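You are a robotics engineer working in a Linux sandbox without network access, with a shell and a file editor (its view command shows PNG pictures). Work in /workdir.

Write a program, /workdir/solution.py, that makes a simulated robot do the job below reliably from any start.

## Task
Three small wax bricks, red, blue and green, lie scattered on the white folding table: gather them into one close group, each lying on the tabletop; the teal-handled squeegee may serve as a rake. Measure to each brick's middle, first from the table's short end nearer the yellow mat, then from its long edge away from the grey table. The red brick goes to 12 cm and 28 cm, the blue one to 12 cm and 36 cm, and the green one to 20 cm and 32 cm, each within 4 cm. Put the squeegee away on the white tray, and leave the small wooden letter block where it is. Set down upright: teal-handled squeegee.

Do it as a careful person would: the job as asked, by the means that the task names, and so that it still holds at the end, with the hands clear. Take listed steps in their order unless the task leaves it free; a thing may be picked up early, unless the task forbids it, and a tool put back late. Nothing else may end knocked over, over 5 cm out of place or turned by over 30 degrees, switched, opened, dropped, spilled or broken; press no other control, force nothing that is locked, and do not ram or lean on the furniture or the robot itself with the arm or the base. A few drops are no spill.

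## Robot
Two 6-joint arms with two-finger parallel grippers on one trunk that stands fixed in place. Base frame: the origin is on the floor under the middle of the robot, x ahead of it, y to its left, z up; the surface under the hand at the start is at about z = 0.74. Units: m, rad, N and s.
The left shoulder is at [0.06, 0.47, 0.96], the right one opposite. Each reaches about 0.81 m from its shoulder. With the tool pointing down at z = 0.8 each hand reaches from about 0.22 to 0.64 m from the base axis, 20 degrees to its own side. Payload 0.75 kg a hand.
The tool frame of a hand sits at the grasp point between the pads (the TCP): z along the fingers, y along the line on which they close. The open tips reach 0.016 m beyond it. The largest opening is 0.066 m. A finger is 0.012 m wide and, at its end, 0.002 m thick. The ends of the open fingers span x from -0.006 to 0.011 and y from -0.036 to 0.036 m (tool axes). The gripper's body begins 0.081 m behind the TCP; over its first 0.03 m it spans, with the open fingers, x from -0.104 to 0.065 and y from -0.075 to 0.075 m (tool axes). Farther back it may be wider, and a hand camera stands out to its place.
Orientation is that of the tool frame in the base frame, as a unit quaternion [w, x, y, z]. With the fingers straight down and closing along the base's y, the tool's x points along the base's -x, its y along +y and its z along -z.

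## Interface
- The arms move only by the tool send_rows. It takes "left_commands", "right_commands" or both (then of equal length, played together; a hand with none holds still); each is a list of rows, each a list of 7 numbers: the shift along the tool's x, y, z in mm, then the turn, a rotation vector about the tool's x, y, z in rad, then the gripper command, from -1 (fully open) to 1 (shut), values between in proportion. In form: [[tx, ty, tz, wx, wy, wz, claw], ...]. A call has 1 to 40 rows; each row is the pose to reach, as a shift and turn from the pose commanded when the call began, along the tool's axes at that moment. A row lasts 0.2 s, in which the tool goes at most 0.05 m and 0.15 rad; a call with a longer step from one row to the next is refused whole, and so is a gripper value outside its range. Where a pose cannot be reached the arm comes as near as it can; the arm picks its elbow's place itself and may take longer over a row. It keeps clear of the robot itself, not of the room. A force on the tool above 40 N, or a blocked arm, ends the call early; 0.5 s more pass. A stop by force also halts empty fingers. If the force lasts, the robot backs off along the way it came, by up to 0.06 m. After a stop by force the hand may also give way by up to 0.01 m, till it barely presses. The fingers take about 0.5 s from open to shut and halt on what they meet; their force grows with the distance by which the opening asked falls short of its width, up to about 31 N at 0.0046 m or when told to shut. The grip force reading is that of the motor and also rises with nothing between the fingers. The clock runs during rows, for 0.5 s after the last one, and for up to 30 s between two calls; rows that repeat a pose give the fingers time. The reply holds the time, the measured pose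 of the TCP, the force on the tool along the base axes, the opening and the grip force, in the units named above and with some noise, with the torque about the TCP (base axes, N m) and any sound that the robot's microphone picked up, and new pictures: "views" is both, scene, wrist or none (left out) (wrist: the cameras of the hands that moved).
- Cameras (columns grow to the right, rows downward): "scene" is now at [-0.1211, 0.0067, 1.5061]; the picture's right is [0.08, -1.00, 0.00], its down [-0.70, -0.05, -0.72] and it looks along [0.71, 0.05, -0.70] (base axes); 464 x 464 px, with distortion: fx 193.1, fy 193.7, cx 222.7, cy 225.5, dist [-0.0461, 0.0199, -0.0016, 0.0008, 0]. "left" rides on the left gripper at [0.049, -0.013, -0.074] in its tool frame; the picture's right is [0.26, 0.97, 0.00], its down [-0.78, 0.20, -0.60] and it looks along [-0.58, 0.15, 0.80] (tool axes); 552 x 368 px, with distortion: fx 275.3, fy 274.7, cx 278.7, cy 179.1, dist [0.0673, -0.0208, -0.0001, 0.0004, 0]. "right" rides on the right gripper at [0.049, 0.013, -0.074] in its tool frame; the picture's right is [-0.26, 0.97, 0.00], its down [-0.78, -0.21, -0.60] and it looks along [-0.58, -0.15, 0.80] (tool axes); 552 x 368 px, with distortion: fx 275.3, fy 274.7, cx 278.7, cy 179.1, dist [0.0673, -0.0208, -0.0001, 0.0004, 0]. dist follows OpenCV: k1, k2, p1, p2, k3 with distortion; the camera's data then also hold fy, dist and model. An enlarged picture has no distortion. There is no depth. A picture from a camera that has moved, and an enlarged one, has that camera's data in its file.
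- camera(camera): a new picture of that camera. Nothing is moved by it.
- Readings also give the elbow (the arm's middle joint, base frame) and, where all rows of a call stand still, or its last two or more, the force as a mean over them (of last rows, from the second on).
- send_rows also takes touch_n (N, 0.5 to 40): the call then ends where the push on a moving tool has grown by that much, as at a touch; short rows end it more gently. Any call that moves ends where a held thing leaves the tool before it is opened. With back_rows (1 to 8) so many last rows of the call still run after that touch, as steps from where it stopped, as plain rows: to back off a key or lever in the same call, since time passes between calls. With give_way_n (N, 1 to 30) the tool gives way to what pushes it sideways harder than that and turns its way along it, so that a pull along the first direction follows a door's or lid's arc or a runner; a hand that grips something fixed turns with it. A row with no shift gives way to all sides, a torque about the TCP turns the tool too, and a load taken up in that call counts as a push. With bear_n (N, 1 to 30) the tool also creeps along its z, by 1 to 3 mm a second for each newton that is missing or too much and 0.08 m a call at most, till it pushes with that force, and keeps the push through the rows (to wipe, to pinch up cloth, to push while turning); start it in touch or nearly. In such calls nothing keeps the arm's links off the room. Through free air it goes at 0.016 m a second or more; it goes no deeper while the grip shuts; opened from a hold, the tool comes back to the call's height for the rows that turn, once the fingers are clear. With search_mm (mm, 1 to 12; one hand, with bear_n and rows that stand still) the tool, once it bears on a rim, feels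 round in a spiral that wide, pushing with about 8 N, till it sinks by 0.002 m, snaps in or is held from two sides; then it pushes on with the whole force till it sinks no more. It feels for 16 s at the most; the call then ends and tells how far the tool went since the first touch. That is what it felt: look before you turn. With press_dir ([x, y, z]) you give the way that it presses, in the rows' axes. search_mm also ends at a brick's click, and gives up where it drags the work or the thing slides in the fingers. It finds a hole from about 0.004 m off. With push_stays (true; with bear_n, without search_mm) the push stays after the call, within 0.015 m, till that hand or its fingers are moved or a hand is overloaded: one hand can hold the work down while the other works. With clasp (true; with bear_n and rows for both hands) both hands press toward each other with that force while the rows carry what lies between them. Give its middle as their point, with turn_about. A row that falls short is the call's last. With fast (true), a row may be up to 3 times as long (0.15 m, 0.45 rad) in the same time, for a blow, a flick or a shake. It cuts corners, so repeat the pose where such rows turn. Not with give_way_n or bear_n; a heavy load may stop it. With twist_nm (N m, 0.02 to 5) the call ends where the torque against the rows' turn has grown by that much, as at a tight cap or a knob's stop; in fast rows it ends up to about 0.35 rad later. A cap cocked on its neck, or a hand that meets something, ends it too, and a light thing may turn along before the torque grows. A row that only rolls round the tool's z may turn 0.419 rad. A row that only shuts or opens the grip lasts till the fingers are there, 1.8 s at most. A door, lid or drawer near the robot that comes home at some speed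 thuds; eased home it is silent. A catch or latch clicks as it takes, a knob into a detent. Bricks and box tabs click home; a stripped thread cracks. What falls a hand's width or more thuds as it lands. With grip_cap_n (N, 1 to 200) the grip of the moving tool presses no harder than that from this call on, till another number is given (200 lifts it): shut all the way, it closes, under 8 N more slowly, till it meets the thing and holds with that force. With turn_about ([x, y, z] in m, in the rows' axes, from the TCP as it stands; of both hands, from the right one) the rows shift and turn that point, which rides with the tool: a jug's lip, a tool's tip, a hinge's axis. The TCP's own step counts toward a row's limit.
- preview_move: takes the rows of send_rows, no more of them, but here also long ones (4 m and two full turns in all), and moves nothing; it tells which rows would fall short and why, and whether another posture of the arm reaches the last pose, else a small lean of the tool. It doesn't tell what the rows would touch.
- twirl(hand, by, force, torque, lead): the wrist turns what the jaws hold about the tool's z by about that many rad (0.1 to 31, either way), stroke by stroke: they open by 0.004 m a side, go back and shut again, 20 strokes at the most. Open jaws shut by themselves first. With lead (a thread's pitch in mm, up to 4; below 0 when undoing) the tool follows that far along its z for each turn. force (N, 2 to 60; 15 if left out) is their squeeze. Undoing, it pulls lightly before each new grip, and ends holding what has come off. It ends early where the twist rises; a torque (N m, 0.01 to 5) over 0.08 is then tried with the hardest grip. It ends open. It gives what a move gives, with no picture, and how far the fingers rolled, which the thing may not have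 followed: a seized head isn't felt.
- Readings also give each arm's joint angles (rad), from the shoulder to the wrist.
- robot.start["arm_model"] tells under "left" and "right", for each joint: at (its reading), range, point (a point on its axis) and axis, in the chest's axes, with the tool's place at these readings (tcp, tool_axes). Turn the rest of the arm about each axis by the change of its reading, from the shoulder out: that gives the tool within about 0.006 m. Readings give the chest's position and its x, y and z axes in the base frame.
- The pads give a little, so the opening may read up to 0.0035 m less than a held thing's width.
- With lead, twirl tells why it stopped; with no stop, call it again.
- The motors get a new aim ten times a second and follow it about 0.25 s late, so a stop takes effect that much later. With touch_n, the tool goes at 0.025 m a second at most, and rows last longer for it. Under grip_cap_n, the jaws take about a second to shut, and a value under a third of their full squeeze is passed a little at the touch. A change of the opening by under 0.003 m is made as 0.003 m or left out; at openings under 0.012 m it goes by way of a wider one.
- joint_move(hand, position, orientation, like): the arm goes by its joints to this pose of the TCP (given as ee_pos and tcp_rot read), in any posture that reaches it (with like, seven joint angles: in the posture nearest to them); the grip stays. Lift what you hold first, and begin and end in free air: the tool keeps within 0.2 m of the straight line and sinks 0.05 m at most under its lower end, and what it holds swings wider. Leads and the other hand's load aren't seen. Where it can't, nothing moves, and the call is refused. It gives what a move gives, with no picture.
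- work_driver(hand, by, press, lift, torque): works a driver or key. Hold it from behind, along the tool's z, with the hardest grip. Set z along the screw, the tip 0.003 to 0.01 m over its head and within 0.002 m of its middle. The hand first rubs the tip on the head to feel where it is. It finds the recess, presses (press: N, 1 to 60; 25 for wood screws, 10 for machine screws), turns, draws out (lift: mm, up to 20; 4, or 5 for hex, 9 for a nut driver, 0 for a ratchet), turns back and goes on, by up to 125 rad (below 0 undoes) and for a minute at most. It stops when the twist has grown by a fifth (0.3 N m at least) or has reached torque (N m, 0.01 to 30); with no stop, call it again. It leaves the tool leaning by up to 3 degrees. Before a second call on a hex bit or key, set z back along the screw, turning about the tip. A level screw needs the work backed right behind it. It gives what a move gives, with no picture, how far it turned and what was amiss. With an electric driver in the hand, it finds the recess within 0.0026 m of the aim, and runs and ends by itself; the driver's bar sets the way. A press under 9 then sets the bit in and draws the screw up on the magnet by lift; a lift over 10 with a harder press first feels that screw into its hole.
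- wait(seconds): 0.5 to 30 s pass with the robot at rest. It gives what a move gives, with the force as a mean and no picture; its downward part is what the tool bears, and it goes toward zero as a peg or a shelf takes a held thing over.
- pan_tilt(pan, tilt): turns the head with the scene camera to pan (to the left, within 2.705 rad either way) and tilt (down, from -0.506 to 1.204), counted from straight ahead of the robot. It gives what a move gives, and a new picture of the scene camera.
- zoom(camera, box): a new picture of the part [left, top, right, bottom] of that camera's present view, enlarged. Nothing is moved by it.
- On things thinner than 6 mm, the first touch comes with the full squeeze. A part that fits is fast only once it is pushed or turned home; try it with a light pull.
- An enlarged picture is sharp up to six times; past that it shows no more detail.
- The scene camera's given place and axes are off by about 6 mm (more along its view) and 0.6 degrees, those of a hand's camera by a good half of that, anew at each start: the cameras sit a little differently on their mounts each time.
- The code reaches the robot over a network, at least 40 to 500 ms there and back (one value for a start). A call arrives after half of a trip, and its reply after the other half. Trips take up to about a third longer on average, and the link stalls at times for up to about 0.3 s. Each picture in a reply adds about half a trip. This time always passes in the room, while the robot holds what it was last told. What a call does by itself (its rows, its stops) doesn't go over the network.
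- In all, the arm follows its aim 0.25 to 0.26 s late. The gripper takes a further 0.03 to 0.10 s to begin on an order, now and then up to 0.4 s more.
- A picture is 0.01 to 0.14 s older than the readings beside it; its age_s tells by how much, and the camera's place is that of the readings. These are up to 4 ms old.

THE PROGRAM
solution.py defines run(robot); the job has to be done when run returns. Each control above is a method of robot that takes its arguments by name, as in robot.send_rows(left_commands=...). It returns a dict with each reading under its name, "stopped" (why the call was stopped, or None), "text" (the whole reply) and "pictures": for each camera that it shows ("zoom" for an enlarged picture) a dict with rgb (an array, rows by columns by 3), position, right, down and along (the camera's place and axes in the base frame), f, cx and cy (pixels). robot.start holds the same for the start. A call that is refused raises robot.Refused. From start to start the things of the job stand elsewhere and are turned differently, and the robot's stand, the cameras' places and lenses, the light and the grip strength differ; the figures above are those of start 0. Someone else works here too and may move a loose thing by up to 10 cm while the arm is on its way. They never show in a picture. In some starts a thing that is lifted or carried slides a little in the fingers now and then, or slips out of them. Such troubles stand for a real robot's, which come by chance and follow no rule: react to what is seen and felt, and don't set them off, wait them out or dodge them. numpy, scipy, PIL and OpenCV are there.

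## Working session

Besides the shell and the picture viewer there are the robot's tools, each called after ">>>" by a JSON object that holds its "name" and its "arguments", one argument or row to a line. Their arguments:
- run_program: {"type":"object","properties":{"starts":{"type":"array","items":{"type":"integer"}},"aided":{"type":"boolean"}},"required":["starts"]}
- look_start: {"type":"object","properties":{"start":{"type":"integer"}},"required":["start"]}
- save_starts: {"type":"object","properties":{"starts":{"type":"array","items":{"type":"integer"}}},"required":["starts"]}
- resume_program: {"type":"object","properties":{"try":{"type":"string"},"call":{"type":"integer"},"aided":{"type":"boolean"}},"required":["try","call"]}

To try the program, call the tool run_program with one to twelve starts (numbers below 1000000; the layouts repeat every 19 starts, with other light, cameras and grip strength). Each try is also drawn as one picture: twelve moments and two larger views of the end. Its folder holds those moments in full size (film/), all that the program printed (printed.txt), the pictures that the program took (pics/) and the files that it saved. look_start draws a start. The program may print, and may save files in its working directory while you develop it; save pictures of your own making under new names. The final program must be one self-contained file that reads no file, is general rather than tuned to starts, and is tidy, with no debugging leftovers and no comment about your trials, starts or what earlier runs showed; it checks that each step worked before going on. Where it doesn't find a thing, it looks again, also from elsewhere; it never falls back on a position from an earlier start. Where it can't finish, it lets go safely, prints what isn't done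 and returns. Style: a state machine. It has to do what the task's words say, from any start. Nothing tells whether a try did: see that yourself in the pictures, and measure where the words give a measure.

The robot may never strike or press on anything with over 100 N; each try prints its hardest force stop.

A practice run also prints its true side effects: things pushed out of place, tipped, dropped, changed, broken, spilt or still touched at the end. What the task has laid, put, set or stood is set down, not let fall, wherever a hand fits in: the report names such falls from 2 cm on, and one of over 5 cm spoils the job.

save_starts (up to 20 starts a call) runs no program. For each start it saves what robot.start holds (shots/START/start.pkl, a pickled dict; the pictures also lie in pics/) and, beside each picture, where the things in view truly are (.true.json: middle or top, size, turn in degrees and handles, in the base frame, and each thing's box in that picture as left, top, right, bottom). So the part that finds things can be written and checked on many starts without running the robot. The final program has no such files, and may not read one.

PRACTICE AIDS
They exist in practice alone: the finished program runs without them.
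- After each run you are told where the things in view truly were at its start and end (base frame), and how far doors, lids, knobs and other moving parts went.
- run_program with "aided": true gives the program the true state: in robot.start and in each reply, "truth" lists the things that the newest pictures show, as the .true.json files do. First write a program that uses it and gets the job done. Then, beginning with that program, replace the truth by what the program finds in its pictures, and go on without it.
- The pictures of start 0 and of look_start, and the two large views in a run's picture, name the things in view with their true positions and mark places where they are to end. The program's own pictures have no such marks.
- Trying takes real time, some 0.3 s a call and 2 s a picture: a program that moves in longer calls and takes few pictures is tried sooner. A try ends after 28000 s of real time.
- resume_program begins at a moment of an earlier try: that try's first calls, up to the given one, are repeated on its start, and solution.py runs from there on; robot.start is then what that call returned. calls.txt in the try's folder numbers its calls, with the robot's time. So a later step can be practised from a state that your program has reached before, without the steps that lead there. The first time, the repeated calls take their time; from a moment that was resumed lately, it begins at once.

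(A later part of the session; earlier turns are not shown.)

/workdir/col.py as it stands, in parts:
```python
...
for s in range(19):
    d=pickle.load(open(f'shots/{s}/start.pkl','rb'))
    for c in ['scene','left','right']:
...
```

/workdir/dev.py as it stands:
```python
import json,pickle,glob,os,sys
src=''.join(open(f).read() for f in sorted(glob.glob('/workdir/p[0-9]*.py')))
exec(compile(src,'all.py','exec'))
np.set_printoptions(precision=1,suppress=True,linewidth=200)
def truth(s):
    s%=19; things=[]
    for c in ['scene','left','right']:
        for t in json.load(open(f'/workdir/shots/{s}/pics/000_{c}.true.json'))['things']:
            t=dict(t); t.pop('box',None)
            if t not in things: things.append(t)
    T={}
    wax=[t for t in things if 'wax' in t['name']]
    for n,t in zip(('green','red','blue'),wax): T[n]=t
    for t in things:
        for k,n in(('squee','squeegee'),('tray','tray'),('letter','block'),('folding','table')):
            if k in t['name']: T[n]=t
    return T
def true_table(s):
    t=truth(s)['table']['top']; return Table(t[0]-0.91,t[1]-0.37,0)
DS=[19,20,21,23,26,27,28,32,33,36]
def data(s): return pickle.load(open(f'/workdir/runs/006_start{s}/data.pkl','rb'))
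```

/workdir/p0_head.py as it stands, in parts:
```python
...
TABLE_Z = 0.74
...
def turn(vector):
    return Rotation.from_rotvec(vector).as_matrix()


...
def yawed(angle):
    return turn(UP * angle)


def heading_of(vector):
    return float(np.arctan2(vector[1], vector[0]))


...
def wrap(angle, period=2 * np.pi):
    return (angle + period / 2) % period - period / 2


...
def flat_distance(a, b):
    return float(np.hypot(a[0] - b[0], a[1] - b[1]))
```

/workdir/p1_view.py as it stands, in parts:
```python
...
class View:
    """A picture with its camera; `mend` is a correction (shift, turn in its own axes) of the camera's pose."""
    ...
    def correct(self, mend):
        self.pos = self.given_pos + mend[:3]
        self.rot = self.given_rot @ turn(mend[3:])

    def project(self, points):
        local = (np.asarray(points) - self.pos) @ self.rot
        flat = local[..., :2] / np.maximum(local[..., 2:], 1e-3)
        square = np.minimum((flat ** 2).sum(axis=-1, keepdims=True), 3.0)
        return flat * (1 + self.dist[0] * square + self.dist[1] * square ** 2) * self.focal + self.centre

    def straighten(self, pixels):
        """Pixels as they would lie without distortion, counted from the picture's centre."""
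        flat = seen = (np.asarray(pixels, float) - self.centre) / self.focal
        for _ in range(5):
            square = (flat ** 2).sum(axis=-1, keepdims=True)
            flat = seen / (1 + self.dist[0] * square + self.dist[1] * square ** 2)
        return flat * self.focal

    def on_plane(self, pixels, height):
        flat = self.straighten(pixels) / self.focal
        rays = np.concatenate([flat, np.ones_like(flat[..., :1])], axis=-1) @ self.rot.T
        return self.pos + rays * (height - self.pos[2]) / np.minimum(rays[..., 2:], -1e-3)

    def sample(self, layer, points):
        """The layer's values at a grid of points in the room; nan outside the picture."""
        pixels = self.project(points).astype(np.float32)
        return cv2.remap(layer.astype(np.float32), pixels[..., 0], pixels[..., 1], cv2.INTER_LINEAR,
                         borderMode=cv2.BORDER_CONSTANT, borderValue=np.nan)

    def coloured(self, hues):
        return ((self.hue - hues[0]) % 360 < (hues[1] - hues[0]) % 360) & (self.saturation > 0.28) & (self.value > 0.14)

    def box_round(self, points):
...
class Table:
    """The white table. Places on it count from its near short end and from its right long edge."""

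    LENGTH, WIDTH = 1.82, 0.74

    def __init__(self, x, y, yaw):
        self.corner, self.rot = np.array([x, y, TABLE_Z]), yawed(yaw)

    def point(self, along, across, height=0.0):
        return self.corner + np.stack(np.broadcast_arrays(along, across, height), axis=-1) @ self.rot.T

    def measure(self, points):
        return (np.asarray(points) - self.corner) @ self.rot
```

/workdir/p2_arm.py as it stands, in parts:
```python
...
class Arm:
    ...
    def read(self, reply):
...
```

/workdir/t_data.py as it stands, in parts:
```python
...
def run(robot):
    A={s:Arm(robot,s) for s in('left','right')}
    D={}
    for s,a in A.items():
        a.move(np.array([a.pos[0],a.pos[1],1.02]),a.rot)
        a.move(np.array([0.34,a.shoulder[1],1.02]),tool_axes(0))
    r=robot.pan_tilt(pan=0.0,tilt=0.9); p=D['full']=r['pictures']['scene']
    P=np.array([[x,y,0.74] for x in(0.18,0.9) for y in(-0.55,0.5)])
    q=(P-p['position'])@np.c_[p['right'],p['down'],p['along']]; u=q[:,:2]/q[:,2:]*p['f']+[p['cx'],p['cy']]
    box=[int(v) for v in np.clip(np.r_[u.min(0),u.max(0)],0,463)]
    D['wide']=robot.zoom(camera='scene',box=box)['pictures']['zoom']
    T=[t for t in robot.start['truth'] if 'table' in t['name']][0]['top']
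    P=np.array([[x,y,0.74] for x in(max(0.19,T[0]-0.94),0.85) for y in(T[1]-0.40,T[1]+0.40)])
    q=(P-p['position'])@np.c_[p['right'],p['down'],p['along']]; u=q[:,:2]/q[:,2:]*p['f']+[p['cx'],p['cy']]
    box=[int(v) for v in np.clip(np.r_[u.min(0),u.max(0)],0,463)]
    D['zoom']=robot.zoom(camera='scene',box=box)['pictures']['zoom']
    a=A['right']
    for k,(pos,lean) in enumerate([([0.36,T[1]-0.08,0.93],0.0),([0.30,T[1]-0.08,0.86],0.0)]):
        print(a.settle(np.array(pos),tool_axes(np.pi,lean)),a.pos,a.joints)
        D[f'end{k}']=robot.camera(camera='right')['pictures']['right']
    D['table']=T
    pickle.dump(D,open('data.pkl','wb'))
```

View /workdir/my/a.png

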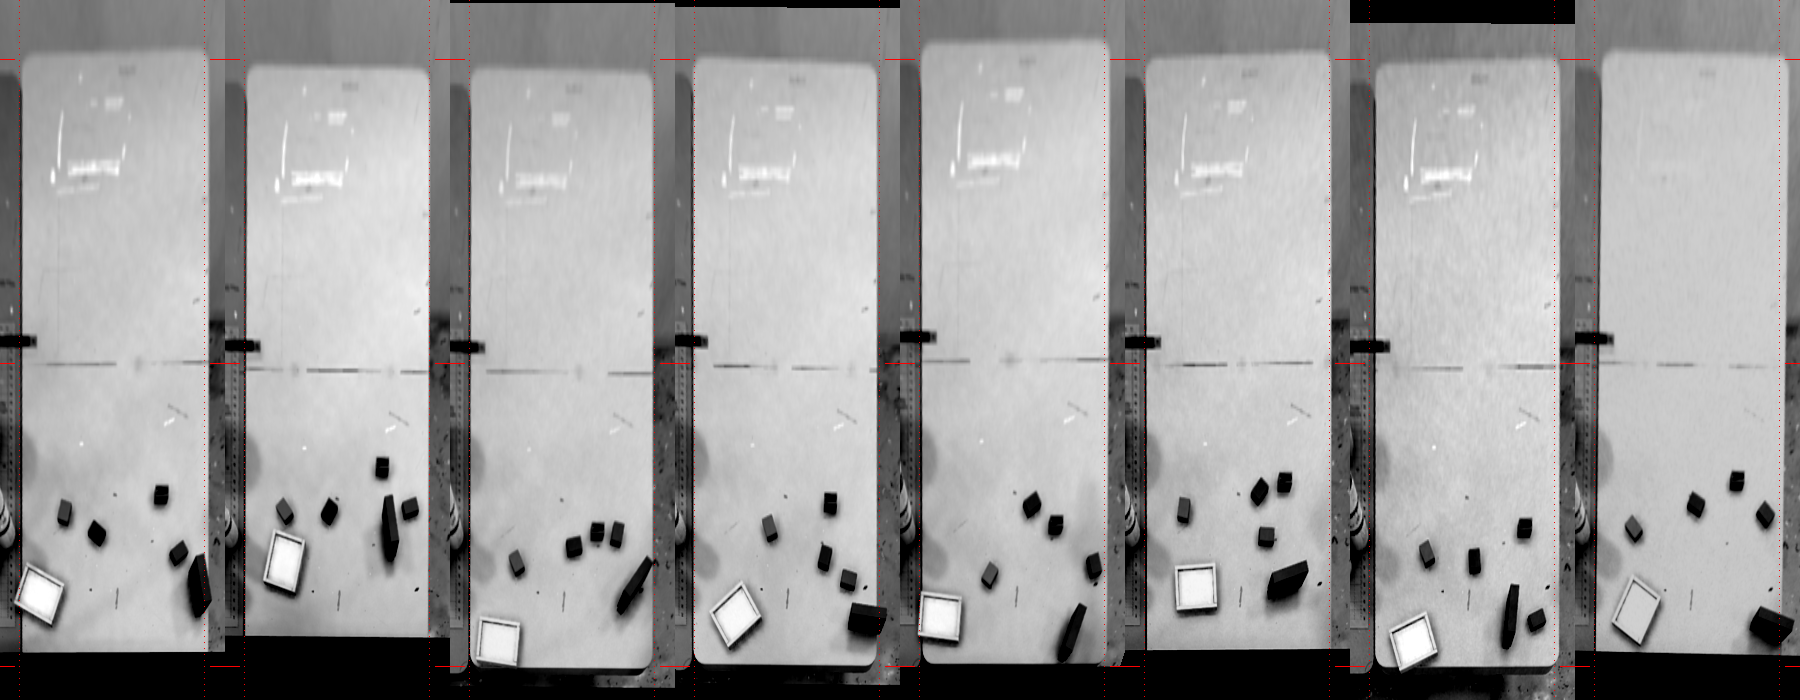

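```bash
cd /workdir; cat > p1b_table.py <<'E'


def sketch_table(view):
    """The table's place to a few centimetres: a bright band of its width that ends at a darker wall."""
    ahead, across = np.meshgrid(np.arange(0.45, 1.7, 0.02), np.arange(-1.0, 1.0, 0.005), indexing="ij")
    gap, best = int(Table.WIDTH / 0.005), (0.0, 0.0, 0.0)
    for yaw in np.radians(np.arange(-10, 10.1, 1.0)):
        grey = np.nan_to_num(view.sample(view.grey, Table(0, 0, yaw).point(ahead, across)))
        rise = np.clip(grey[:, 6:] - grey[:, :-6], -0.15, 0.15).mean(axis=0)
        score = np.minimum(rise[:-gap], -rise[gap:]) + 0.25 * (rise[:-gap] - rise[gap:])
        best = max(best, (score.max(), across[0, 3 + score.argmax()], yaw))
    strength, right, yaw = best
    frame = Table(0, 0, yaw)
    ahead, across = np.meshgrid(np.arange(1.6, 2.6, 0.01), right + np.linspace(0.1, 0.64, 30), indexing="ij")
    grey = view.sample(view.grey, frame.point(ahead, across))
    fall = np.median(np.nan_to_num(grey[:-6] - grey[6:]), axis=1)
    if strength < 0.04 or fall.max() < 0.03:
        return None
    return Table(*frame.point(ahead[3 + fall.argmax(), 0] - Table.LENGTH, right)[:2], yaw)


def table_marks(view, table, reach):
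    """Pixels on the table's edges and on its fold, each with the table coordinate (axis, value) it should have."""
    steps = np.linspace(-reach, reach, 61)
    sides, ends = np.arange(0.12, 1.72, 0.05), np.arange(0.08, 0.68, 0.03)
    marks = []
    for axis, value, outward, stations in ((1, 0.0, -1, sides), (1, Table.WIDTH, 1, sides), (0, 0.0, -1, ends),
                                           (0, Table.LENGTH, 1, ends), (0, Table.LENGTH / 2, 0, ends)):
        for station in stations:
            grid = np.meshgrid(value + steps * (outward or 1) * (1 + (value > 1)), station + np.linspace(-0.015, 0.015, 7))
            points = table.point(*(grid if axis == 0 else grid[::-1]))
            grey = view.sample(view.grey, points).mean(axis=0)
            if not np.isfinite(grey).all() or grey[:8].mean() < 0.65 or (axis == 0 and grey.min() < 0.4):
                continue
            if outward:
                edge = np.r_[0, 0, grey[:-4] - grey[4:], 0, 0]
                first = int(np.argmax(edge > 0.5 * edge.max()))
                index = first + int(edge[first:first + 8].argmax())
            else:
                edge = np.median(grey) - grey
                index = int(edge.argmax())
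            if edge[index] > 0.025 and 2 < index < 58:
                marks.append((*view.project(points[3, index]), axis, value))
    return np.array(marks).reshape(-1, 4)


def fit_table(view, table):
    """The table's place and the scene camera's correction that make its outline true to size; None if they can't."""
    state = np.r_[table.corner[:2], heading_of(table.rot[:, 0]), np.zeros(6)]
    spread = np.r_[np.inf, np.inf, 0.01, [0.007] * 3, [0.01] * 3]

    def errors(state):
        view.correct(state[3:])
        places = Table(*state[:3]).measure(view.on_plane(marks[:, :2], TABLE_Z))
        axis = marks[:, 2].astype(int)
        blur = np.where(axis == 0, 0.004 + 0.004 * marks[:, 3], 0.003)
        return np.r_[(places[np.arange(len(marks)), axis] - marks[:, 3]) / blur, state / spread]

    for reach in (0.06, 0.03, 0.02):
        marks = table_marks(view, Table(*state[:3]), reach)
        if len(marks) < 40:
            return None
        state = least_squares(errors, state, loss="cauchy", x_scale=0.01).x
        good = marks[np.abs(errors(state)[:len(marks)]) < 2]
    counts = [np.sum((good[:, 2] == 1) & (good[:, 3] == edge)) for edge in (0.0, Table.WIDTH)] + [np.sum(good[:, 2] == 0)]
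    return (Table(*state[:3]), state[3:]) if min(counts) >= 12 else None
E
python3 - <<'E'
exec(open('dev.py').read())
import time
for s in DS:
    D=data(s); t0=time.time(); tt=true_table(s)
    sk=sketch_table(View(D['full'])); v=View(D['wide']); r=fit_table(v,sk)
    if r is None: print(s,'none'); continue
    t,m=r; mk=table_marks(v,t,0.02); pl=t.measure(v.on_plane(mk[:,:2],.74)); o=''
    for ax,val in((1,0),(1,.74),(0,0),(0,.91),(0,1.82)):
        k=(mk[:,2]==ax)&(np.abs(mk[:,3]-val)<1e-6); e=(pl[k,ax]-val)*1000
        o+=f' | n{k.sum()} {np.median(e) if k.any() else 0:5.1f}±{np.median(abs(e-np.median(e))) if k.any() else 0:.1f}'
    print(s,'sk',(sk.corner-tt.corner)[:2]*1000,'goal err',(t.point(.15,.32)-tt.point(.15,.32))[:2]*1000,f'{np.degrees(heading_of(t.rot[:,0])):.2f}',m[:3]*1000,np.degrees(m[3:]),o,f'{time.time()-t0:.1f}s')
E
```

```text
19 sk [ 47.8 -26.1] goal err [-8.9 -0.5] 0.00 [-0.   0.  -4.5] [-0.  -0.4  0.3]  | n28  -0.0±0.0 | n31  -0.0±0.0 | n0   0.0±0.0 | n14  -0.0±1.3 | n0   0.0±0.0 0.2s
20 sk [-10.  -5.] goal err [-8.   5.7] -0.14 [-0.   0.   9.2] [-0.   0.  -0.2]  | n32   0.0±0.7 | n31   0.0±0.7 | n0   0.0±0.0 | n17  -1.3±1.3 | n18   1.3±2.7 0.2s
21 sk [-10.   5.] goal err [3.8 1.9] -0.05 [-0.   0.   8.5] [ 0.1  0.2 -0.2]  | n31  -0.0±0.7 | n31  -0.0±0.0 | n20   0.7±0.7 | n13  -6.0±0.7 | n9   2.7±1.3 0.2s
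23 sk [20.  5.] goal err [9.7 4.3] -0.03 [ 0.  -0.   9.7] [-0.1  0.4 -0.3]  | n30  -0.0±0.0 | n31   0.0±0.0 | n21   0.7±0.7 | n15 -10.0±2.0 | n16   2.0±3.3 0.2s
26 none
27 sk [ 30. -15.] goal err [-1.2  2.7] 0.04 [-0.   0.   7.1] [-0.2 -0.3  0.3]  | n32  -0.0±0.3 | n31  -0.0±0.7 | n0   0.0±0.0 | n19  -1.3±1.3 | n16   4.0±3.3 0.2s
28 sk [ 12.5 -10. ] goal err [ 2.8 -6.3] -0.00 [0.  0.  6.2] [-0.1 -0.5  0.3]  | n32  -0.0±0.0 | n31   0.0±0.0 | n19   0.7±0.7 | n14  -7.7±2.7 | n16   2.0±2.0 0.2s
32 sk [31.7 -8.8] goal err [-16.2  -4.3] -0.39 [ 0.   0.  -1.9] [-0.2 -0.1 -0.6]  | n30   0.0±0.3 | n31   0.0±0.7 | n0   0.0±0.0 | n14  -1.3±0.7 | n12   3.3±2.0 0.2s
33 sk [-50.   5.] goal err [-1.   4.3] 0.01 [-0.   0.   0.2] [ 0.6  0.  -0. ]  | n32  -0.0±0.7 | n31   0.0±0.0 | n21   1.3±0.7 | n14  -6.3±0.3 | n0   0.0±0.0 0.2s
36 sk [ 27.7 -21.4] goal err [-9.2 -1.5] 0.14 [0.  0.  8.6] [-0.3 -0.2  0.5]  | n31   0.0±0.7 | n31   0.0±0.7 | n0   0.0±0.0 | n16  -1.0±1.0 | n9   8.0±5.3 0.2s
```

```bash
cd /workdir; cat > p1c_things.py <<'E'


def box_points(size, rounding, middle=(0, 0, 0)):
    signs = np.array([[a, b, c] for a in (-1, 1) for b in (-1, 1) for c in (-1, 1)])
    bulges = np.array([[1, 0, 0], [0, 1, 0], [0, 0, 1], [1, 1, 0], [1, 0, 1], [0, 1, 1]])
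    bulges = bulges / np.linalg.norm(bulges, axis=1, keepdims=True)
    return (signs[:, None] * (np.array(size) / 2 - rounding + rounding * bulges)).reshape(-1, 3) + middle


class Kind:
    """A thing's size (long side first) and the hues and shape of its coloured part."""

    def __init__(self, size, hues=None, shape=None):
        self.size, self.hues, self.shape = np.array(size), hues, shape


BRICK_SIZE = (0.060, 0.044, 0.018)
BRICKS = ("red", "blue", "green")
KINDS = {
    "red": Kind(BRICK_SIZE, (335, 12), box_points(BRICK_SIZE, 0.003)),
    "blue": Kind(BRICK_SIZE, (199, 235), box_points(BRICK_SIZE, 0.003)),
    "green": Kind(BRICK_SIZE, (70, 140), box_points(BRICK_SIZE, 0.003)),
    "squeegee": Kind((0.130, 0.032, 0.070), (165, 200), box_points((0.130, 0.032, 0.055), 0.0005, (0, 0, 0.0075))),
    "block": Kind((0.050, 0.034, 0.023), (14, 42), box_points((0.050, 0.034, 0.023), 0.0005)),
    "tray": Kind((0.160, 0.130, 0.018)),
}


class Thing:
    def __init__(self, name, pos, rot, misfit=0.0):
        self.name, self.pos, self.rot, self.misfit = name, pos, rot, misfit
        self.size = KINDS[name].size

    @property
    def heading(self):
        return heading_of(self.rot[:, 0])

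    @property
    def tilt(self):
        return float(np.arccos(np.clip(self.rot[2, 2], -1, 1)))

    def clearance(self, points):
        """Distance of each point from the thing's box."""
        outside = np.abs((points - self.pos) @ self.rot) - self.size / 2
        return np.linalg.norm(np.maximum(outside, 0), axis=-1) + np.minimum(outside.max(axis=-1), 0)


def patches(view, name, allowed):
    """Masks of what has this thing's colour where `allowed` holds, largest first; parts of one thing are joined."""
    kind = KINDS[name]
    mask = cv2.morphologyEx(view.coloured(kind.hues).astype(np.uint8), cv2.MORPH_OPEN, np.ones((3, 3), np.uint8))
    count, labels, stats, middles = cv2.connectedComponentsWithStats(mask)
    places = view.on_plane(middles[1:], TABLE_Z + kind.size[2] / 2)
    left = [i for i in np.argsort(-stats[1:, cv2.CC_STAT_AREA]) if stats[i + 1, cv2.CC_STAT_AREA] >= 25 and allowed(places[i])]
    found = []
    while left and len(found) < 3:
        group = [i for i in left if flat_distance(places[i], places[left[0]]) < kind.size[0]
                 and stats[i + 1, cv2.CC_STAT_AREA] > 0.05 * stats[left[0] + 1, cv2.CC_STAT_AREA]]
        left = [i for i in left if i not in group]
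        found.append(np.isin(labels, np.array(group) + 1))
    return found


def free_outline(view, mask):
    """The mask's outline without the stretches along the picture's rim or the robot's black parts."""
    black = cv2.morphologyEx(((view.value < 0.36) & (view.saturation < 0.25)).astype(np.uint8), cv2.MORPH_OPEN, np.ones((4, 4), np.uint8))
    hidden = cv2.dilate(black, np.ones((7, 7), np.uint8))
    hidden[:2], hidden[-2:], hidden[:, :2], hidden[:, -2:] = 1, 1, 1, 1
    contours, _ = cv2.findContours(mask.astype(np.uint8), cv2.RETR_EXTERNAL, cv2.CHAIN_APPROX_NONE)
    pixels = np.vstack([contour[:, 0] for contour in contours])
    pixels = pixels[hidden[pixels[:, 1], pixels[:, 0]] == 0]
    return view.straighten(pixels[::len(pixels) // 120 + 1]), hidden.astype(bool)


def outline_errors(view, outline, points):
    """How many pixels each outline point lies outside the silhouette of the convex body of `points`."""
    local = (points - view.pos) @ view.rot
    flat = local[:, :2] / np.maximum(local[:, 2:], 0.005) * view.focal
    hull = flat[cv2.convexHull(flat.astype(np.float32), returnPoints=False)[:, 0]]
    edges = np.roll(hull, -1, axis=0) - hull
    normals = edges[:, ::-1] * [1, -1] / (np.linalg.norm(edges, axis=1, keepdims=True) + 1e-9)
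    return (outline @ normals.T - (normals * hull).sum(axis=1)).max(axis=1)


def fit_thing(view, name, mask, guesses, spread):
    """The pose whose silhouette best matches the mask, within about `spread` (shift, turn) of one of the guesses."""
    shape = KINDS[name].shape
    outline, hidden = free_outline(view, mask)
    if len(outline) < 20:
        return None

    def pose(change, guess):
        return guess[0] + change[:3], turn(change[3:]) @ guess[1]

    def errors(change, guess):
        pos, rot = pose(change, guess)
        off = outline_errors(view, outline, shape @ rot.T + pos)
        return np.r_[np.sign(off) * np.sqrt(np.log1p(off ** 2)) * np.sqrt(30 / len(off)), change / spread]

    guesses = sorted(guesses, key=lambda guess: np.sum(errors(np.zeros(6), guess) ** 2))[:3]
    fits = [(least_squares(errors, np.zeros(6), args=(guess,), x_scale=[0.01] * 3 + [0.2] * 3, max_nfev=40), guess) for guess in guesses]
    fit, guess = min(fits, key=lambda pair: pair[0].cost)
    pos, rot = pose(fit.x, guess)
    drawn = np.zeros(mask.shape, np.uint8)
    cv2.fillConvexPoly(drawn, cv2.convexHull(np.round(view.project(shape @ rot.T + pos) * 8).astype(np.int32)), 1, shift=3)
    hidden |= (view.saturation > 0.28) & ~mask
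    wrong = ((drawn > 0) != mask) & ~hidden
    return Thing(name, pos, rot, misfit=wrong.sum() / mask.sum())


def resting_guesses(view, name, mask, floor, rolls):
    rows, columns = np.nonzero(mask)
    guesses = []
    for roll in rolls:
        lie = turn([roll, 0, 0])
        height = floor + np.abs(lie[2]) @ KINDS[name].size / 2
        middle = view.on_plane([columns.mean(), rows.mean()], height + (lie @ KINDS[name].shape.mean(axis=0))[2])
        for heading in np.arange(0, np.pi, np.pi / 12):
            rot = yawed(heading) @ lie
            guesses.append((middle - rot @ KINDS[name].shape.mean(axis=0), rot))
    return guesses


def find_thing(view, name, allowed, spread, floor=TABLE_Z, rolls=(0.0,)):
    """The thing resting on `floor`, rolled about its long side by one of `rolls`; None where nothing fits."""
    fits = [fit_thing(view, name, mask, resting_guesses(view, name, mask, floor, rolls), spread)
            for mask in patches(view, name, allowed)]
    return min((fit for fit in fits if fit and fit.misfit < 0.45), key=lambda fit: fit.misfit, default=None)


SCENE_SPREAD = np.array([1, 1, 0.001, 0.004, 0.004, 10])
HAND_SPREAD = np.array([1, 1, 0.008, 0.05, 0.05, 10])
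E
sed -i 's/LENGTH, WIDTH = 1.82, 0.74/LENGTH, WIDTH = 1.82, 0.74/' p1_view.py
cat > ev1.py <<'E'
exec(open('dev.py').read())
import time
E={}
for s in DS:
    D=data(s); t0=time.time(); tt=true_table(s); T=truth(s)
    sk=sketch_table(View(D['full'])); v=View(D['wide']); r=fit_table(v,sk)
    if r is None: print(s,'none'); continue
    t,m=r; v=View(D['zoom'],m); o=''
    def on(p):
        a,c,_=t.measure(p); return -0.02<a<0.88 and -0.05<c<0.74
    for n in('red','blue','green','squeegee','block'):
        th=find_thing(v,n,on,SCENE_SPREAD)
        if th is None: o+=' | none'; continue
        if n not in T: continue
        e=(t.measure(th.pos)-tt.measure(T[n]['centre']))*1000; ye=wrap(np.degrees(th.heading)-T[n]['yaw']-(0 if n=='squeegee' else 90),180)
        o+=f' | {n[:2]} {e[0]:4.0f}{e[1]:4.0f} {ye:3.0f}° {th.misfit:.2f}'
    print(s,o,f'{time.time()-t0:.1f}s')
E
python3 ev1.py
```

```text
19  | re   12  -1   3° 0.13 | bl   13   2   4° 0.14 | gr   12   1  17° 0.34 | sq   12  -1  -2° 0.10 | bl   12  -1 -14° 0.31 0.4s
20  | re   14  -2  -2° 0.15 | bl   15   1  -3° 0.15 | gr   18  -1  13° 0.36 | sq   14  -1  -3° 0.12 | none 0.4s
21  | re    3  -2  -2° 0.15 | bl    4   1  -6° 0.15 | gr    4   0 -19° 0.33 | sq    2  -1   3° 0.16 | none 0.4s
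23  | re    1  -1   1° 0.11 | bl    3   1  -3° 0.15 | gr    5  -1   9° 0.30 | sq    0  -1   0° 0.09 | none 0.4s
26 none
27  | re   13  -0  -1° 0.12 | bl   13   3   3° 0.14 | gr   16  -1  12° 0.34 | sq   12  -1   2° 0.09 | bl   11  -0 -14° 0.42 0.3s
28  | re    1  -3   1° 0.10 | bl    3   0  -3° 0.12 | gr    5  -1  -7° 0.23 | sq    1  -2  -2° 0.09 | bl   -2  -1 -12° 0.35 0.4s
32  | re   17  -2   9° 0.18 | bl   14   2  -3° 0.11 | none | sq   12  -2  -1° 0.08 | none 0.4s
33  | re    2  -1   2° 0.13 | bl    3   1   4° 0.13 | gr    1  -0  18° 0.35 | sq    2  -2  -3° 0.14 | bl   -6   1 -11° 0.40 0.4s
36  | re   14   0  -3° 0.11 | bl   13   2   1° 0.12 | gr   13   1  23° 0.37 | sq   13  -1   2° 0.10 | none 0.3s
```

```bash
cd /workdir; python3 - <<'E'
exec(open('dev.py').read())
rows=[]
for s in (19,21,28,32):
    D=data(s); T=truth(s); T.setdefault('block',{'centre':[.722,-.28,.75]})
    v=View(D['wide']); t,m=fit_table(v,sketch_table(View(D['full']))); v=View(D['zoom'],m); r=[]
    for n in('green','block','red','squeegee'):
        u=v.project(np.array(T[n]['centre'])).astype(int); h=24 if n!='squeegee' else 48
        sl=np.s_[max(0,u[1]-h):u[1]+h,max(0,u[0]-h):u[0]+h]
        a=(np.clip(v.rgb[sl]*200,0,255)).astype(np.uint8); b=cv2.applyColorMap(np.clip(v.saturation[sl]*500,0,255).astype(np.uint8),cv2.COLORMAP_JET)[:,:,::-1]
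        r+=[cv2.resize(x,(192,192),interpolation=cv2.INTER_NEAREST) for x in(a,b)]
    rows.append(np.hstack(r))
cv2.imwrite('my/a.png',np.vstack(rows)[:,:,::-1])
E
```

```text
(no output)
```

View /workdir/my/a.png

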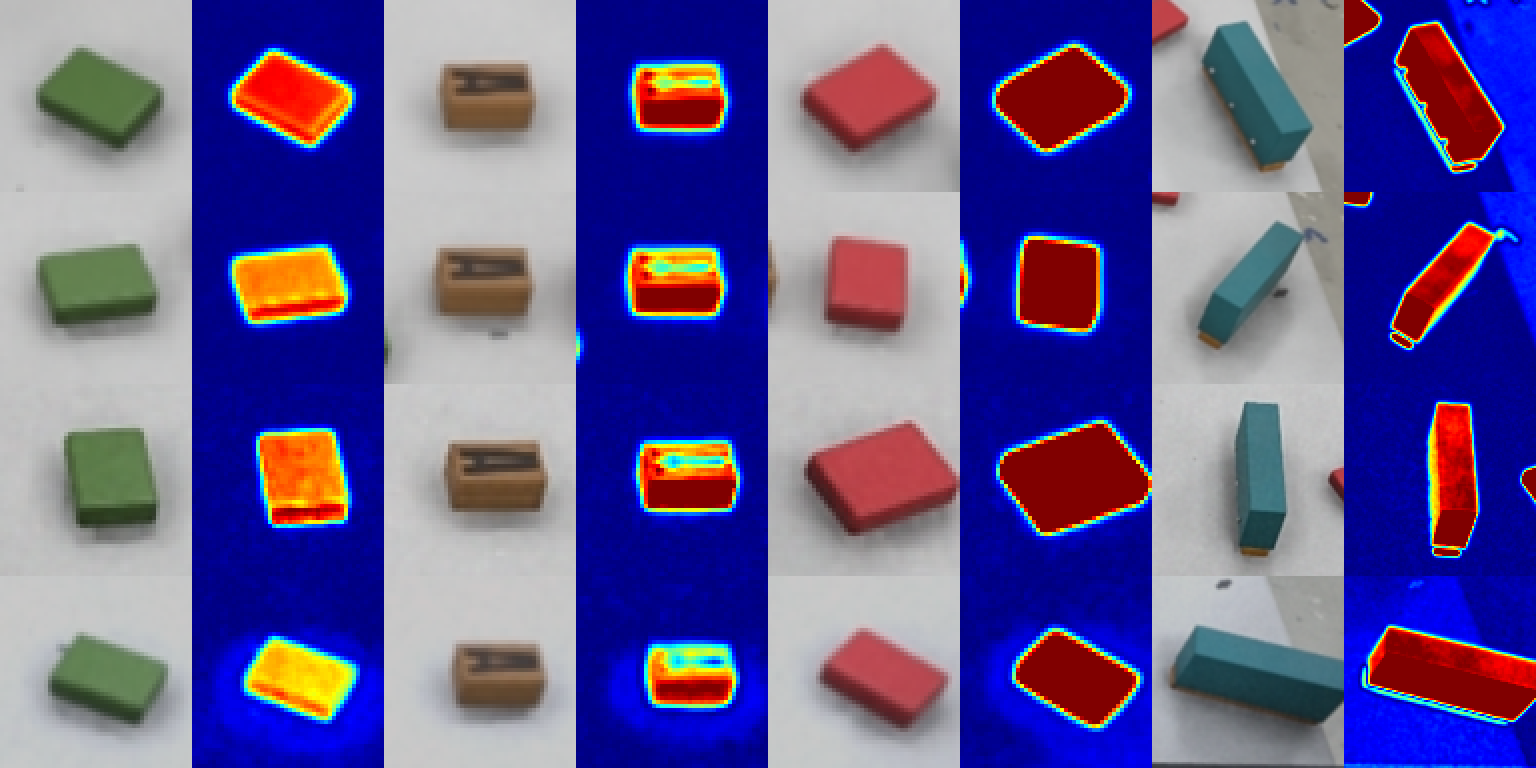

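```bash
cd /workdir; python3 - <<'E'
import re
s=open('p1_view.py').read()
s=s.replace('''    def coloured(self, hues):
        return ((self.hue - hues[0]) % 360 < (hues[1] - hues[0]) % 360) & (self.saturation > 0.28) & (self.value > 0.14)
''','''    def coloured(self, colour):
        low, high, saturation = colour
        return ((self.hue - low) % 360 < (high - low) % 360) & (self.saturation > saturation) & (self.value > 0.14)
''')
s=s.replace("LENGTH, WIDTH = 1.82, 0.74","LENGTH, WIDTH = 1.80, 0.74")
open('p1_view.py','w').write(s)
s=open('p1c_things.py').read()
s=s.replace("(335, 12)","(335, 12, 0.30)").replace("(199, 235)","(199, 235, 0.25)").replace("(70, 140)","(70, 140, 0.15)").replace("(165, 200)","(165, 200, 0.23)").replace("(14, 42)","(14, 42, 0.16)")
s=s.replace("hues=None","colour=None").replace("self.hues, self.shape = np.array(size), hues, shape","self.colour, self.shape = np.array(size), colour, shape").replace("kind.hues","kind.colour").replace("and the hues and shape of its coloured part","and the colour (hues from, to, least saturation) and shape of its coloured part")
s=s.replace("(normals * hull).sum(axis=1)).max(axis=1)","(normals * hull).sum(axis=1)).max(axis=1) + 0.5")
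open('p1c_things.py','w').write(s)
E
python3 ev1.py
python3 - <<'E'
exec(open('dev.py').read())
# handle size from hand pictures
res=[]
for s,f in [(3,'001'),(0,'001'),(10,'001'),(10,'043'),(0,'043')]+[(k,'s') for k in range(19)]:
    if f=='s': pic=pickle.load(open(f'shots/{s}/start.pkl','rb'))['pictures']['right']
    else:
        pic=json.load(open(f'runs/004_start{s}/pics/{f}_right.json')); pic['rgb']=cv2.imread(f'runs/004_start{s}/pics/{f}_right.png')[:,:,::-1]
    v=View(pic); T=truth(s)['squeegee']; ok=lambda p:flat_distance(p,T['centre'])<0.15
    P=patches(v,'squeegee',ok)
    if not P: continue
    th=find_thing(v,'squeegee',ok,HAND_SPREAD)
    if th is None: print(s,f,'none',P[0].sum()); continue
    o=[]
    for h in (0.046,0.05,0.055,0.058):
        KINDS['squeegee'].shape=box_points((0.130,0.032,h),0.0005,(0,0,0.035-h/2))
        t2=find_thing(v,'squeegee',ok,HAND_SPREAD); ol,_=free_outline(v,P[0]); o.append(np.mean(np.abs(outline_errors(v,ol,KINDS['squeegee'].shape@t2.rot.T+t2.pos))))
    KINDS['squeegee'].shape=box_points((0.130,0.032,0.055),0.0005,(0,0,0.0075))
    print(s,f,P[0].sum(),(th.pos-T['centre'])*1000,f'yaw {wrap(np.degrees(th.heading)-T["yaw"],180):.1f} tilt {np.degrees(th.tilt):.1f} mis {th.misfit:.2f}',np.round(o,2).tolist())
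E
```

```text
19  | re    2  -1   1° 0.14 | bl    3   2   0° 0.14 | gr    2   1   0° 0.17 | sq    0  -1  -0° 0.09 | bl    1  -0   0° 0.05 0.4s
20  | re    3  -2   0° 0.15 | bl    5   2   0° 0.09 | gr    4  -0   1° 0.17 | sq    2  -1  -1° 0.10 | bl    2  -1  -1° 0.19 0.3s
21  | re    3  -1   1° 0.17 | bl    1   2  -1° 0.14 | gr    2   1  -1° 0.17 | sq    2  -0   1° 0.09 | bl    2   0  -0° 0.17 0.3s
23  | re   -0  -2   0° 0.12 | bl    3  -0  -0° 0.10 | gr    1  -1   1° 0.16 | sq   -1  -3  -0° 0.08 | bl    0  -2  -0° 0.07 0.3s
26 none
27  | re    4  -0   0° 0.13 | bl    3   3   1° 0.12 | gr    4   0   2° 0.19 | sq    3  -1   0° 0.08 | bl    4  -0   0° 0.07 0.3s
28  | re    1  -3   1° 0.11 | bl    1   1   0° 0.09 | gr    1   0  -0° 0.12 | sq    1  -1  -1° 0.09 | bl    3  -2   0° 0.05 0.3s
32  | re    7  -1   3° 0.18 | bl    4   3  -0° 0.10 | gr    6   2   6° 0.26 | sq    5  -2  -0° 0.06 0.3s
33  | re    3   0   1° 0.11 | bl    2   2   0° 0.12 | gr    2   0   2° 0.16 | sq    2  -0  -2° 0.12 | bl    1   0  -1° 0.06 0.3s
36  | re    5   0   0° 0.14 | bl    2   2  -0° 0.10 | gr    3   2   2° 0.19 | sq    3  -0   1° 0.09 | bl    4   1  -0° 0.05 0.3s
3 001 11715 [-0.8 -1.8  2.8] yaw -1.8 tilt 1.6 mis 0.02 [0.45, 0.36, 0.24, 0.25]
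0 001 15871 [11.5  3.2 -0.9] yaw 1.4 tilt 2.0 mis 0.02 [0.33, 0.26, 0.21, 0.2]Traceback (most recent call last):
  File "<stdin>", line 7, in <module>
FileNotFoundError: [Errno 2] No such file or directory: 'runs/004_start10/pics/043_right.json'
```

```bash
cd /workdir; sed -i 's/box_points((0.130, 0.032, 0.055), 0.0005, (0, 0, 0.0075))/box_points((0.130, 0.032, 0.056), 0.0005, (0, 0, 0.007))/' p1c_things.py; python3 - <<'E'
exec(open('dev.py').read())
ims=[]
for s in DS:
    if s==26: continue
    D=data(s); T=truth(s)['tray']
    v=View(D['wide']); t,m=fit_table(v,sketch_table(View(D['full']))); v=View(D['zoom'],m)
    c=t.point(*true_table(s).measure(T['centre'])); c[2]=0.758
    a,b=np.meshgrid(np.arange(0.12,-0.12,-0.001),np.arange(0.12,-0.12,-0.001),indexing='ij')
    P=c+np.stack([a,b,0*a],-1)
    im=np.nan_to_num(v.sample(v.grey,P)); im=cv2.cvtColor(np.clip((im-0.45)*330,0,255).astype(np.uint8),cv2.COLOR_GRAY2BGR)
    R=yawed(np.radians(T['yaw']))
    for w,l in((.065,.08),(.053,.068)):
        for sx in(-1,1):
            for sy in(-1,1):
                q=R@[sx*w,sy*l,0]; cv2.circle(im,(int(120-q[1]*1000),int(120-q[0]*1000)),1,(0,0,255),-1)
    ims.append(cv2.resize(im,None,fx=1.3,fy=1.3))
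ims.append(ims[0]*0)
cv2.imwrite('my/a.png',np.vstack([np.hstack(ims[:5]),np.hstack(ims[5:])]))
E
```

```text
(no output)
```

View /workdir/my/a.png

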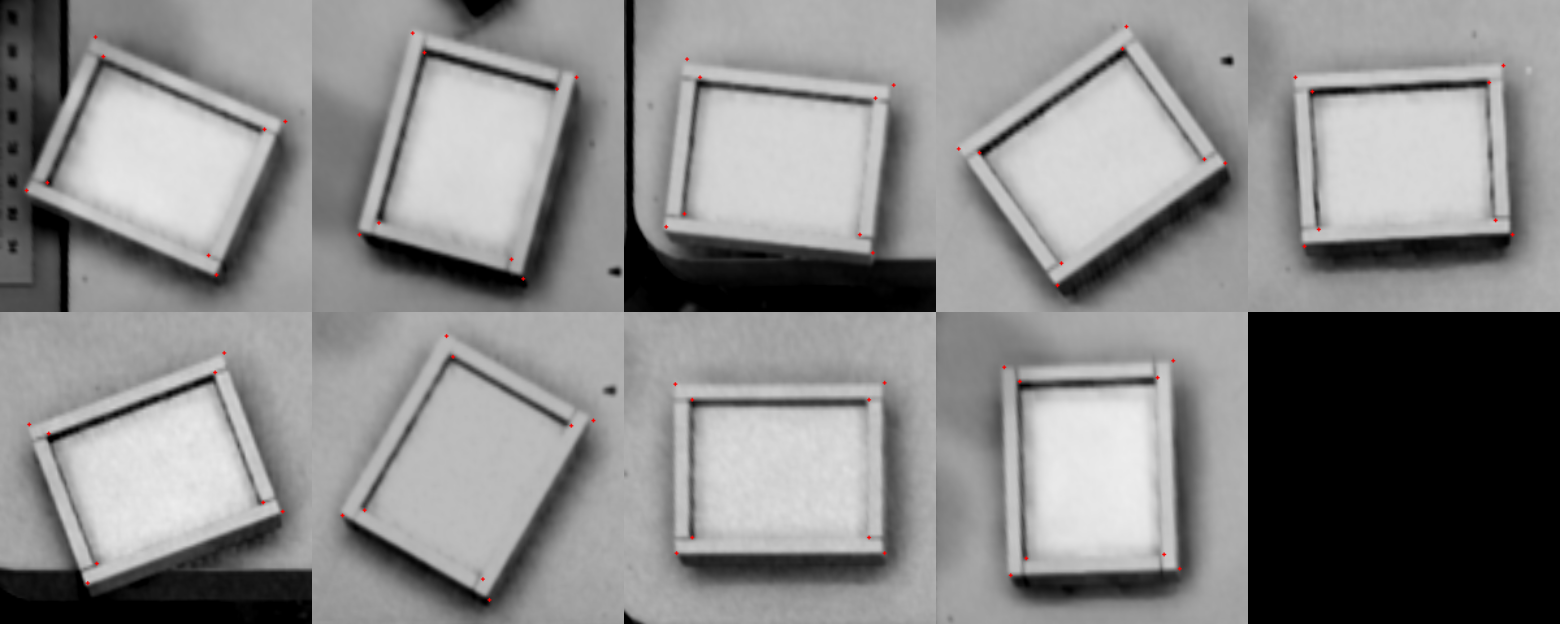

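```bash
cd /workdir; cat > p1d_tray.py <<'E'


def find_tray(view, table):
    """The white tray: a light rim with shade outside it and a dark wall inside it."""
    cell, half = 0.002, 290
    length, width, height = KINDS["tray"].size
    offsets = np.arange(-half, half + 1) * cell
    along, across = np.meshgrid(0.38 + offsets, Table.WIDTH / 2 + offsets)
    pale = np.where((view.value < 0.36) | ((view.saturation > 0.25) & view.coloured((60, 15, 0.25))), np.nan, view.grey)
    top = view.sample(pale, table.point(along, across, height))
    allowed = ((along > 0.02) & (along < 0.8) & (across > 0.02) & (across < Table.WIDTH - 0.02)).astype(np.uint8)
    best = (0.0, None, None)
    for degrees in range(0, 180, 3):
        spin = cv2.getRotationMatrix2D((half, half), degrees, 1)
        grey = cv2.warpAffine(top, spin, top.shape, borderValue=np.nan)
        score = np.zeros_like(grey)
        for axis, reach, side in ((1, length / 2, width), (0, width / 2, length)):
            for sign in (-1, 1):
                outside, rim, wall, floor = (np.roll(grey, -sign * round((reach - inward) / cell), axis)
                                             for inward in (-0.004, 0.005, 0.013, 0.021))
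                evidence = np.clip(rim - outside, -0.04, 0.1) + np.clip(np.minimum(rim, floor) - wall, -0.02, 0.1)
                span = int((side - 0.03) / cell) | 1
                score += cv2.blur(np.nan_to_num(evidence), (1, span) if axis else (span, 1))
        score *= cv2.warpAffine(allowed, spin, top.shape)
        row, column = np.unravel_index(score.argmax(), score.shape)
        if score[row, column] > best[0]:
            best = (score[row, column], (cv2.invertAffineTransform(spin) @ [column, row, 1] - half) * cell, np.radians(degrees))
    score, shift, heading = best
    if score < 0.3:
        return None
    return Thing("tray", table.point(0.38 + shift[0], Table.WIDTH / 2 + shift[1], height / 2), table.rot @ yawed(heading), -score)
E
python3 - <<'E'
exec(open('dev.py').read())
import time
for s in DS:
    if s==26: continue
    D=data(s); T=truth(s)['tray']; tt=true_table(s)
    v=View(D['wide']); t,m=fit_table(v,sketch_table(View(D['full']))); o=''
    for k in('zoom','wide'):
        v=View(D[k],m); t0=time.time()
        th=find_tray(v,t)
        e=(t.measure(th.pos)-tt.measure(T['centre']))*1000; ye=wrap(np.degrees(th.heading)-T['yaw']-90,180)
        # best false match
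        u=v.project(th.pos); m2=np.zeros(v.grey.shape,np.uint8); cv2.circle(m2,(int(u[0]),int(u[1])),int(0.12*v.focal[0]/0.95),1,-1); v.grey[m2>0]=np.nan
        src2=src.replace('score < 0.3','score < 0'); g={}; exec(src2,g); f=g['find_tray'](v,t)
        o+=f' | {e[:2]} {ye:.0f}° score {-th.misfit:.2f} false {-f.misfit:.2f} {(time.time()-t0)/2:.1f}s'
    print(s,o)
E
```

```text
19  | [-0.3  0.8] 0° score 0.61 false 0.21 0.6s | [-0.3  0.8] 0° score 0.60 false 0.18 0.5s
20  | [2.7 0.4] -0° score 0.62 false 0.19 0.6s | [2.7 0.4] -0° score 0.58 false 0.21 0.6s
21  | [-1.2  3.1] 1° score 0.64 false 0.19 0.6s | [-1.2  3.1] 1° score 0.60 false 0.19 0.6s
23  | [1.1 0.1] -0° score 0.68 false 0.18 0.5s | [2.7 1.2] -0° score 0.67 false 0.15 0.5s
27  | [0.9 1.9] 0° score 0.70 false 0.19 0.6s | [2.9 2. ] 0° score 0.67 false 0.19 0.5s
28  | [-1.3  1.2] 1° score 0.69 false 0.19 0.6s | [-1.3  1.2] 1° score 0.68 false 0.20 0.6s
32  | [3.4 1.6] -0° score 0.61 false 0.18 0.6s | [4.4 3.4] -0° score 0.59 false 0.19 0.6s
33  | [-1.  2.] -0° score 0.68 false 0.21 0.6s | [-1.  2.] -0° score 0.60 false 0.21 0.6s
36  | [0. 2.] -2° score 0.64 false 0.20 0.6s | [1.1 2.3] 1° score 0.61 false 0.15 0.6s
```

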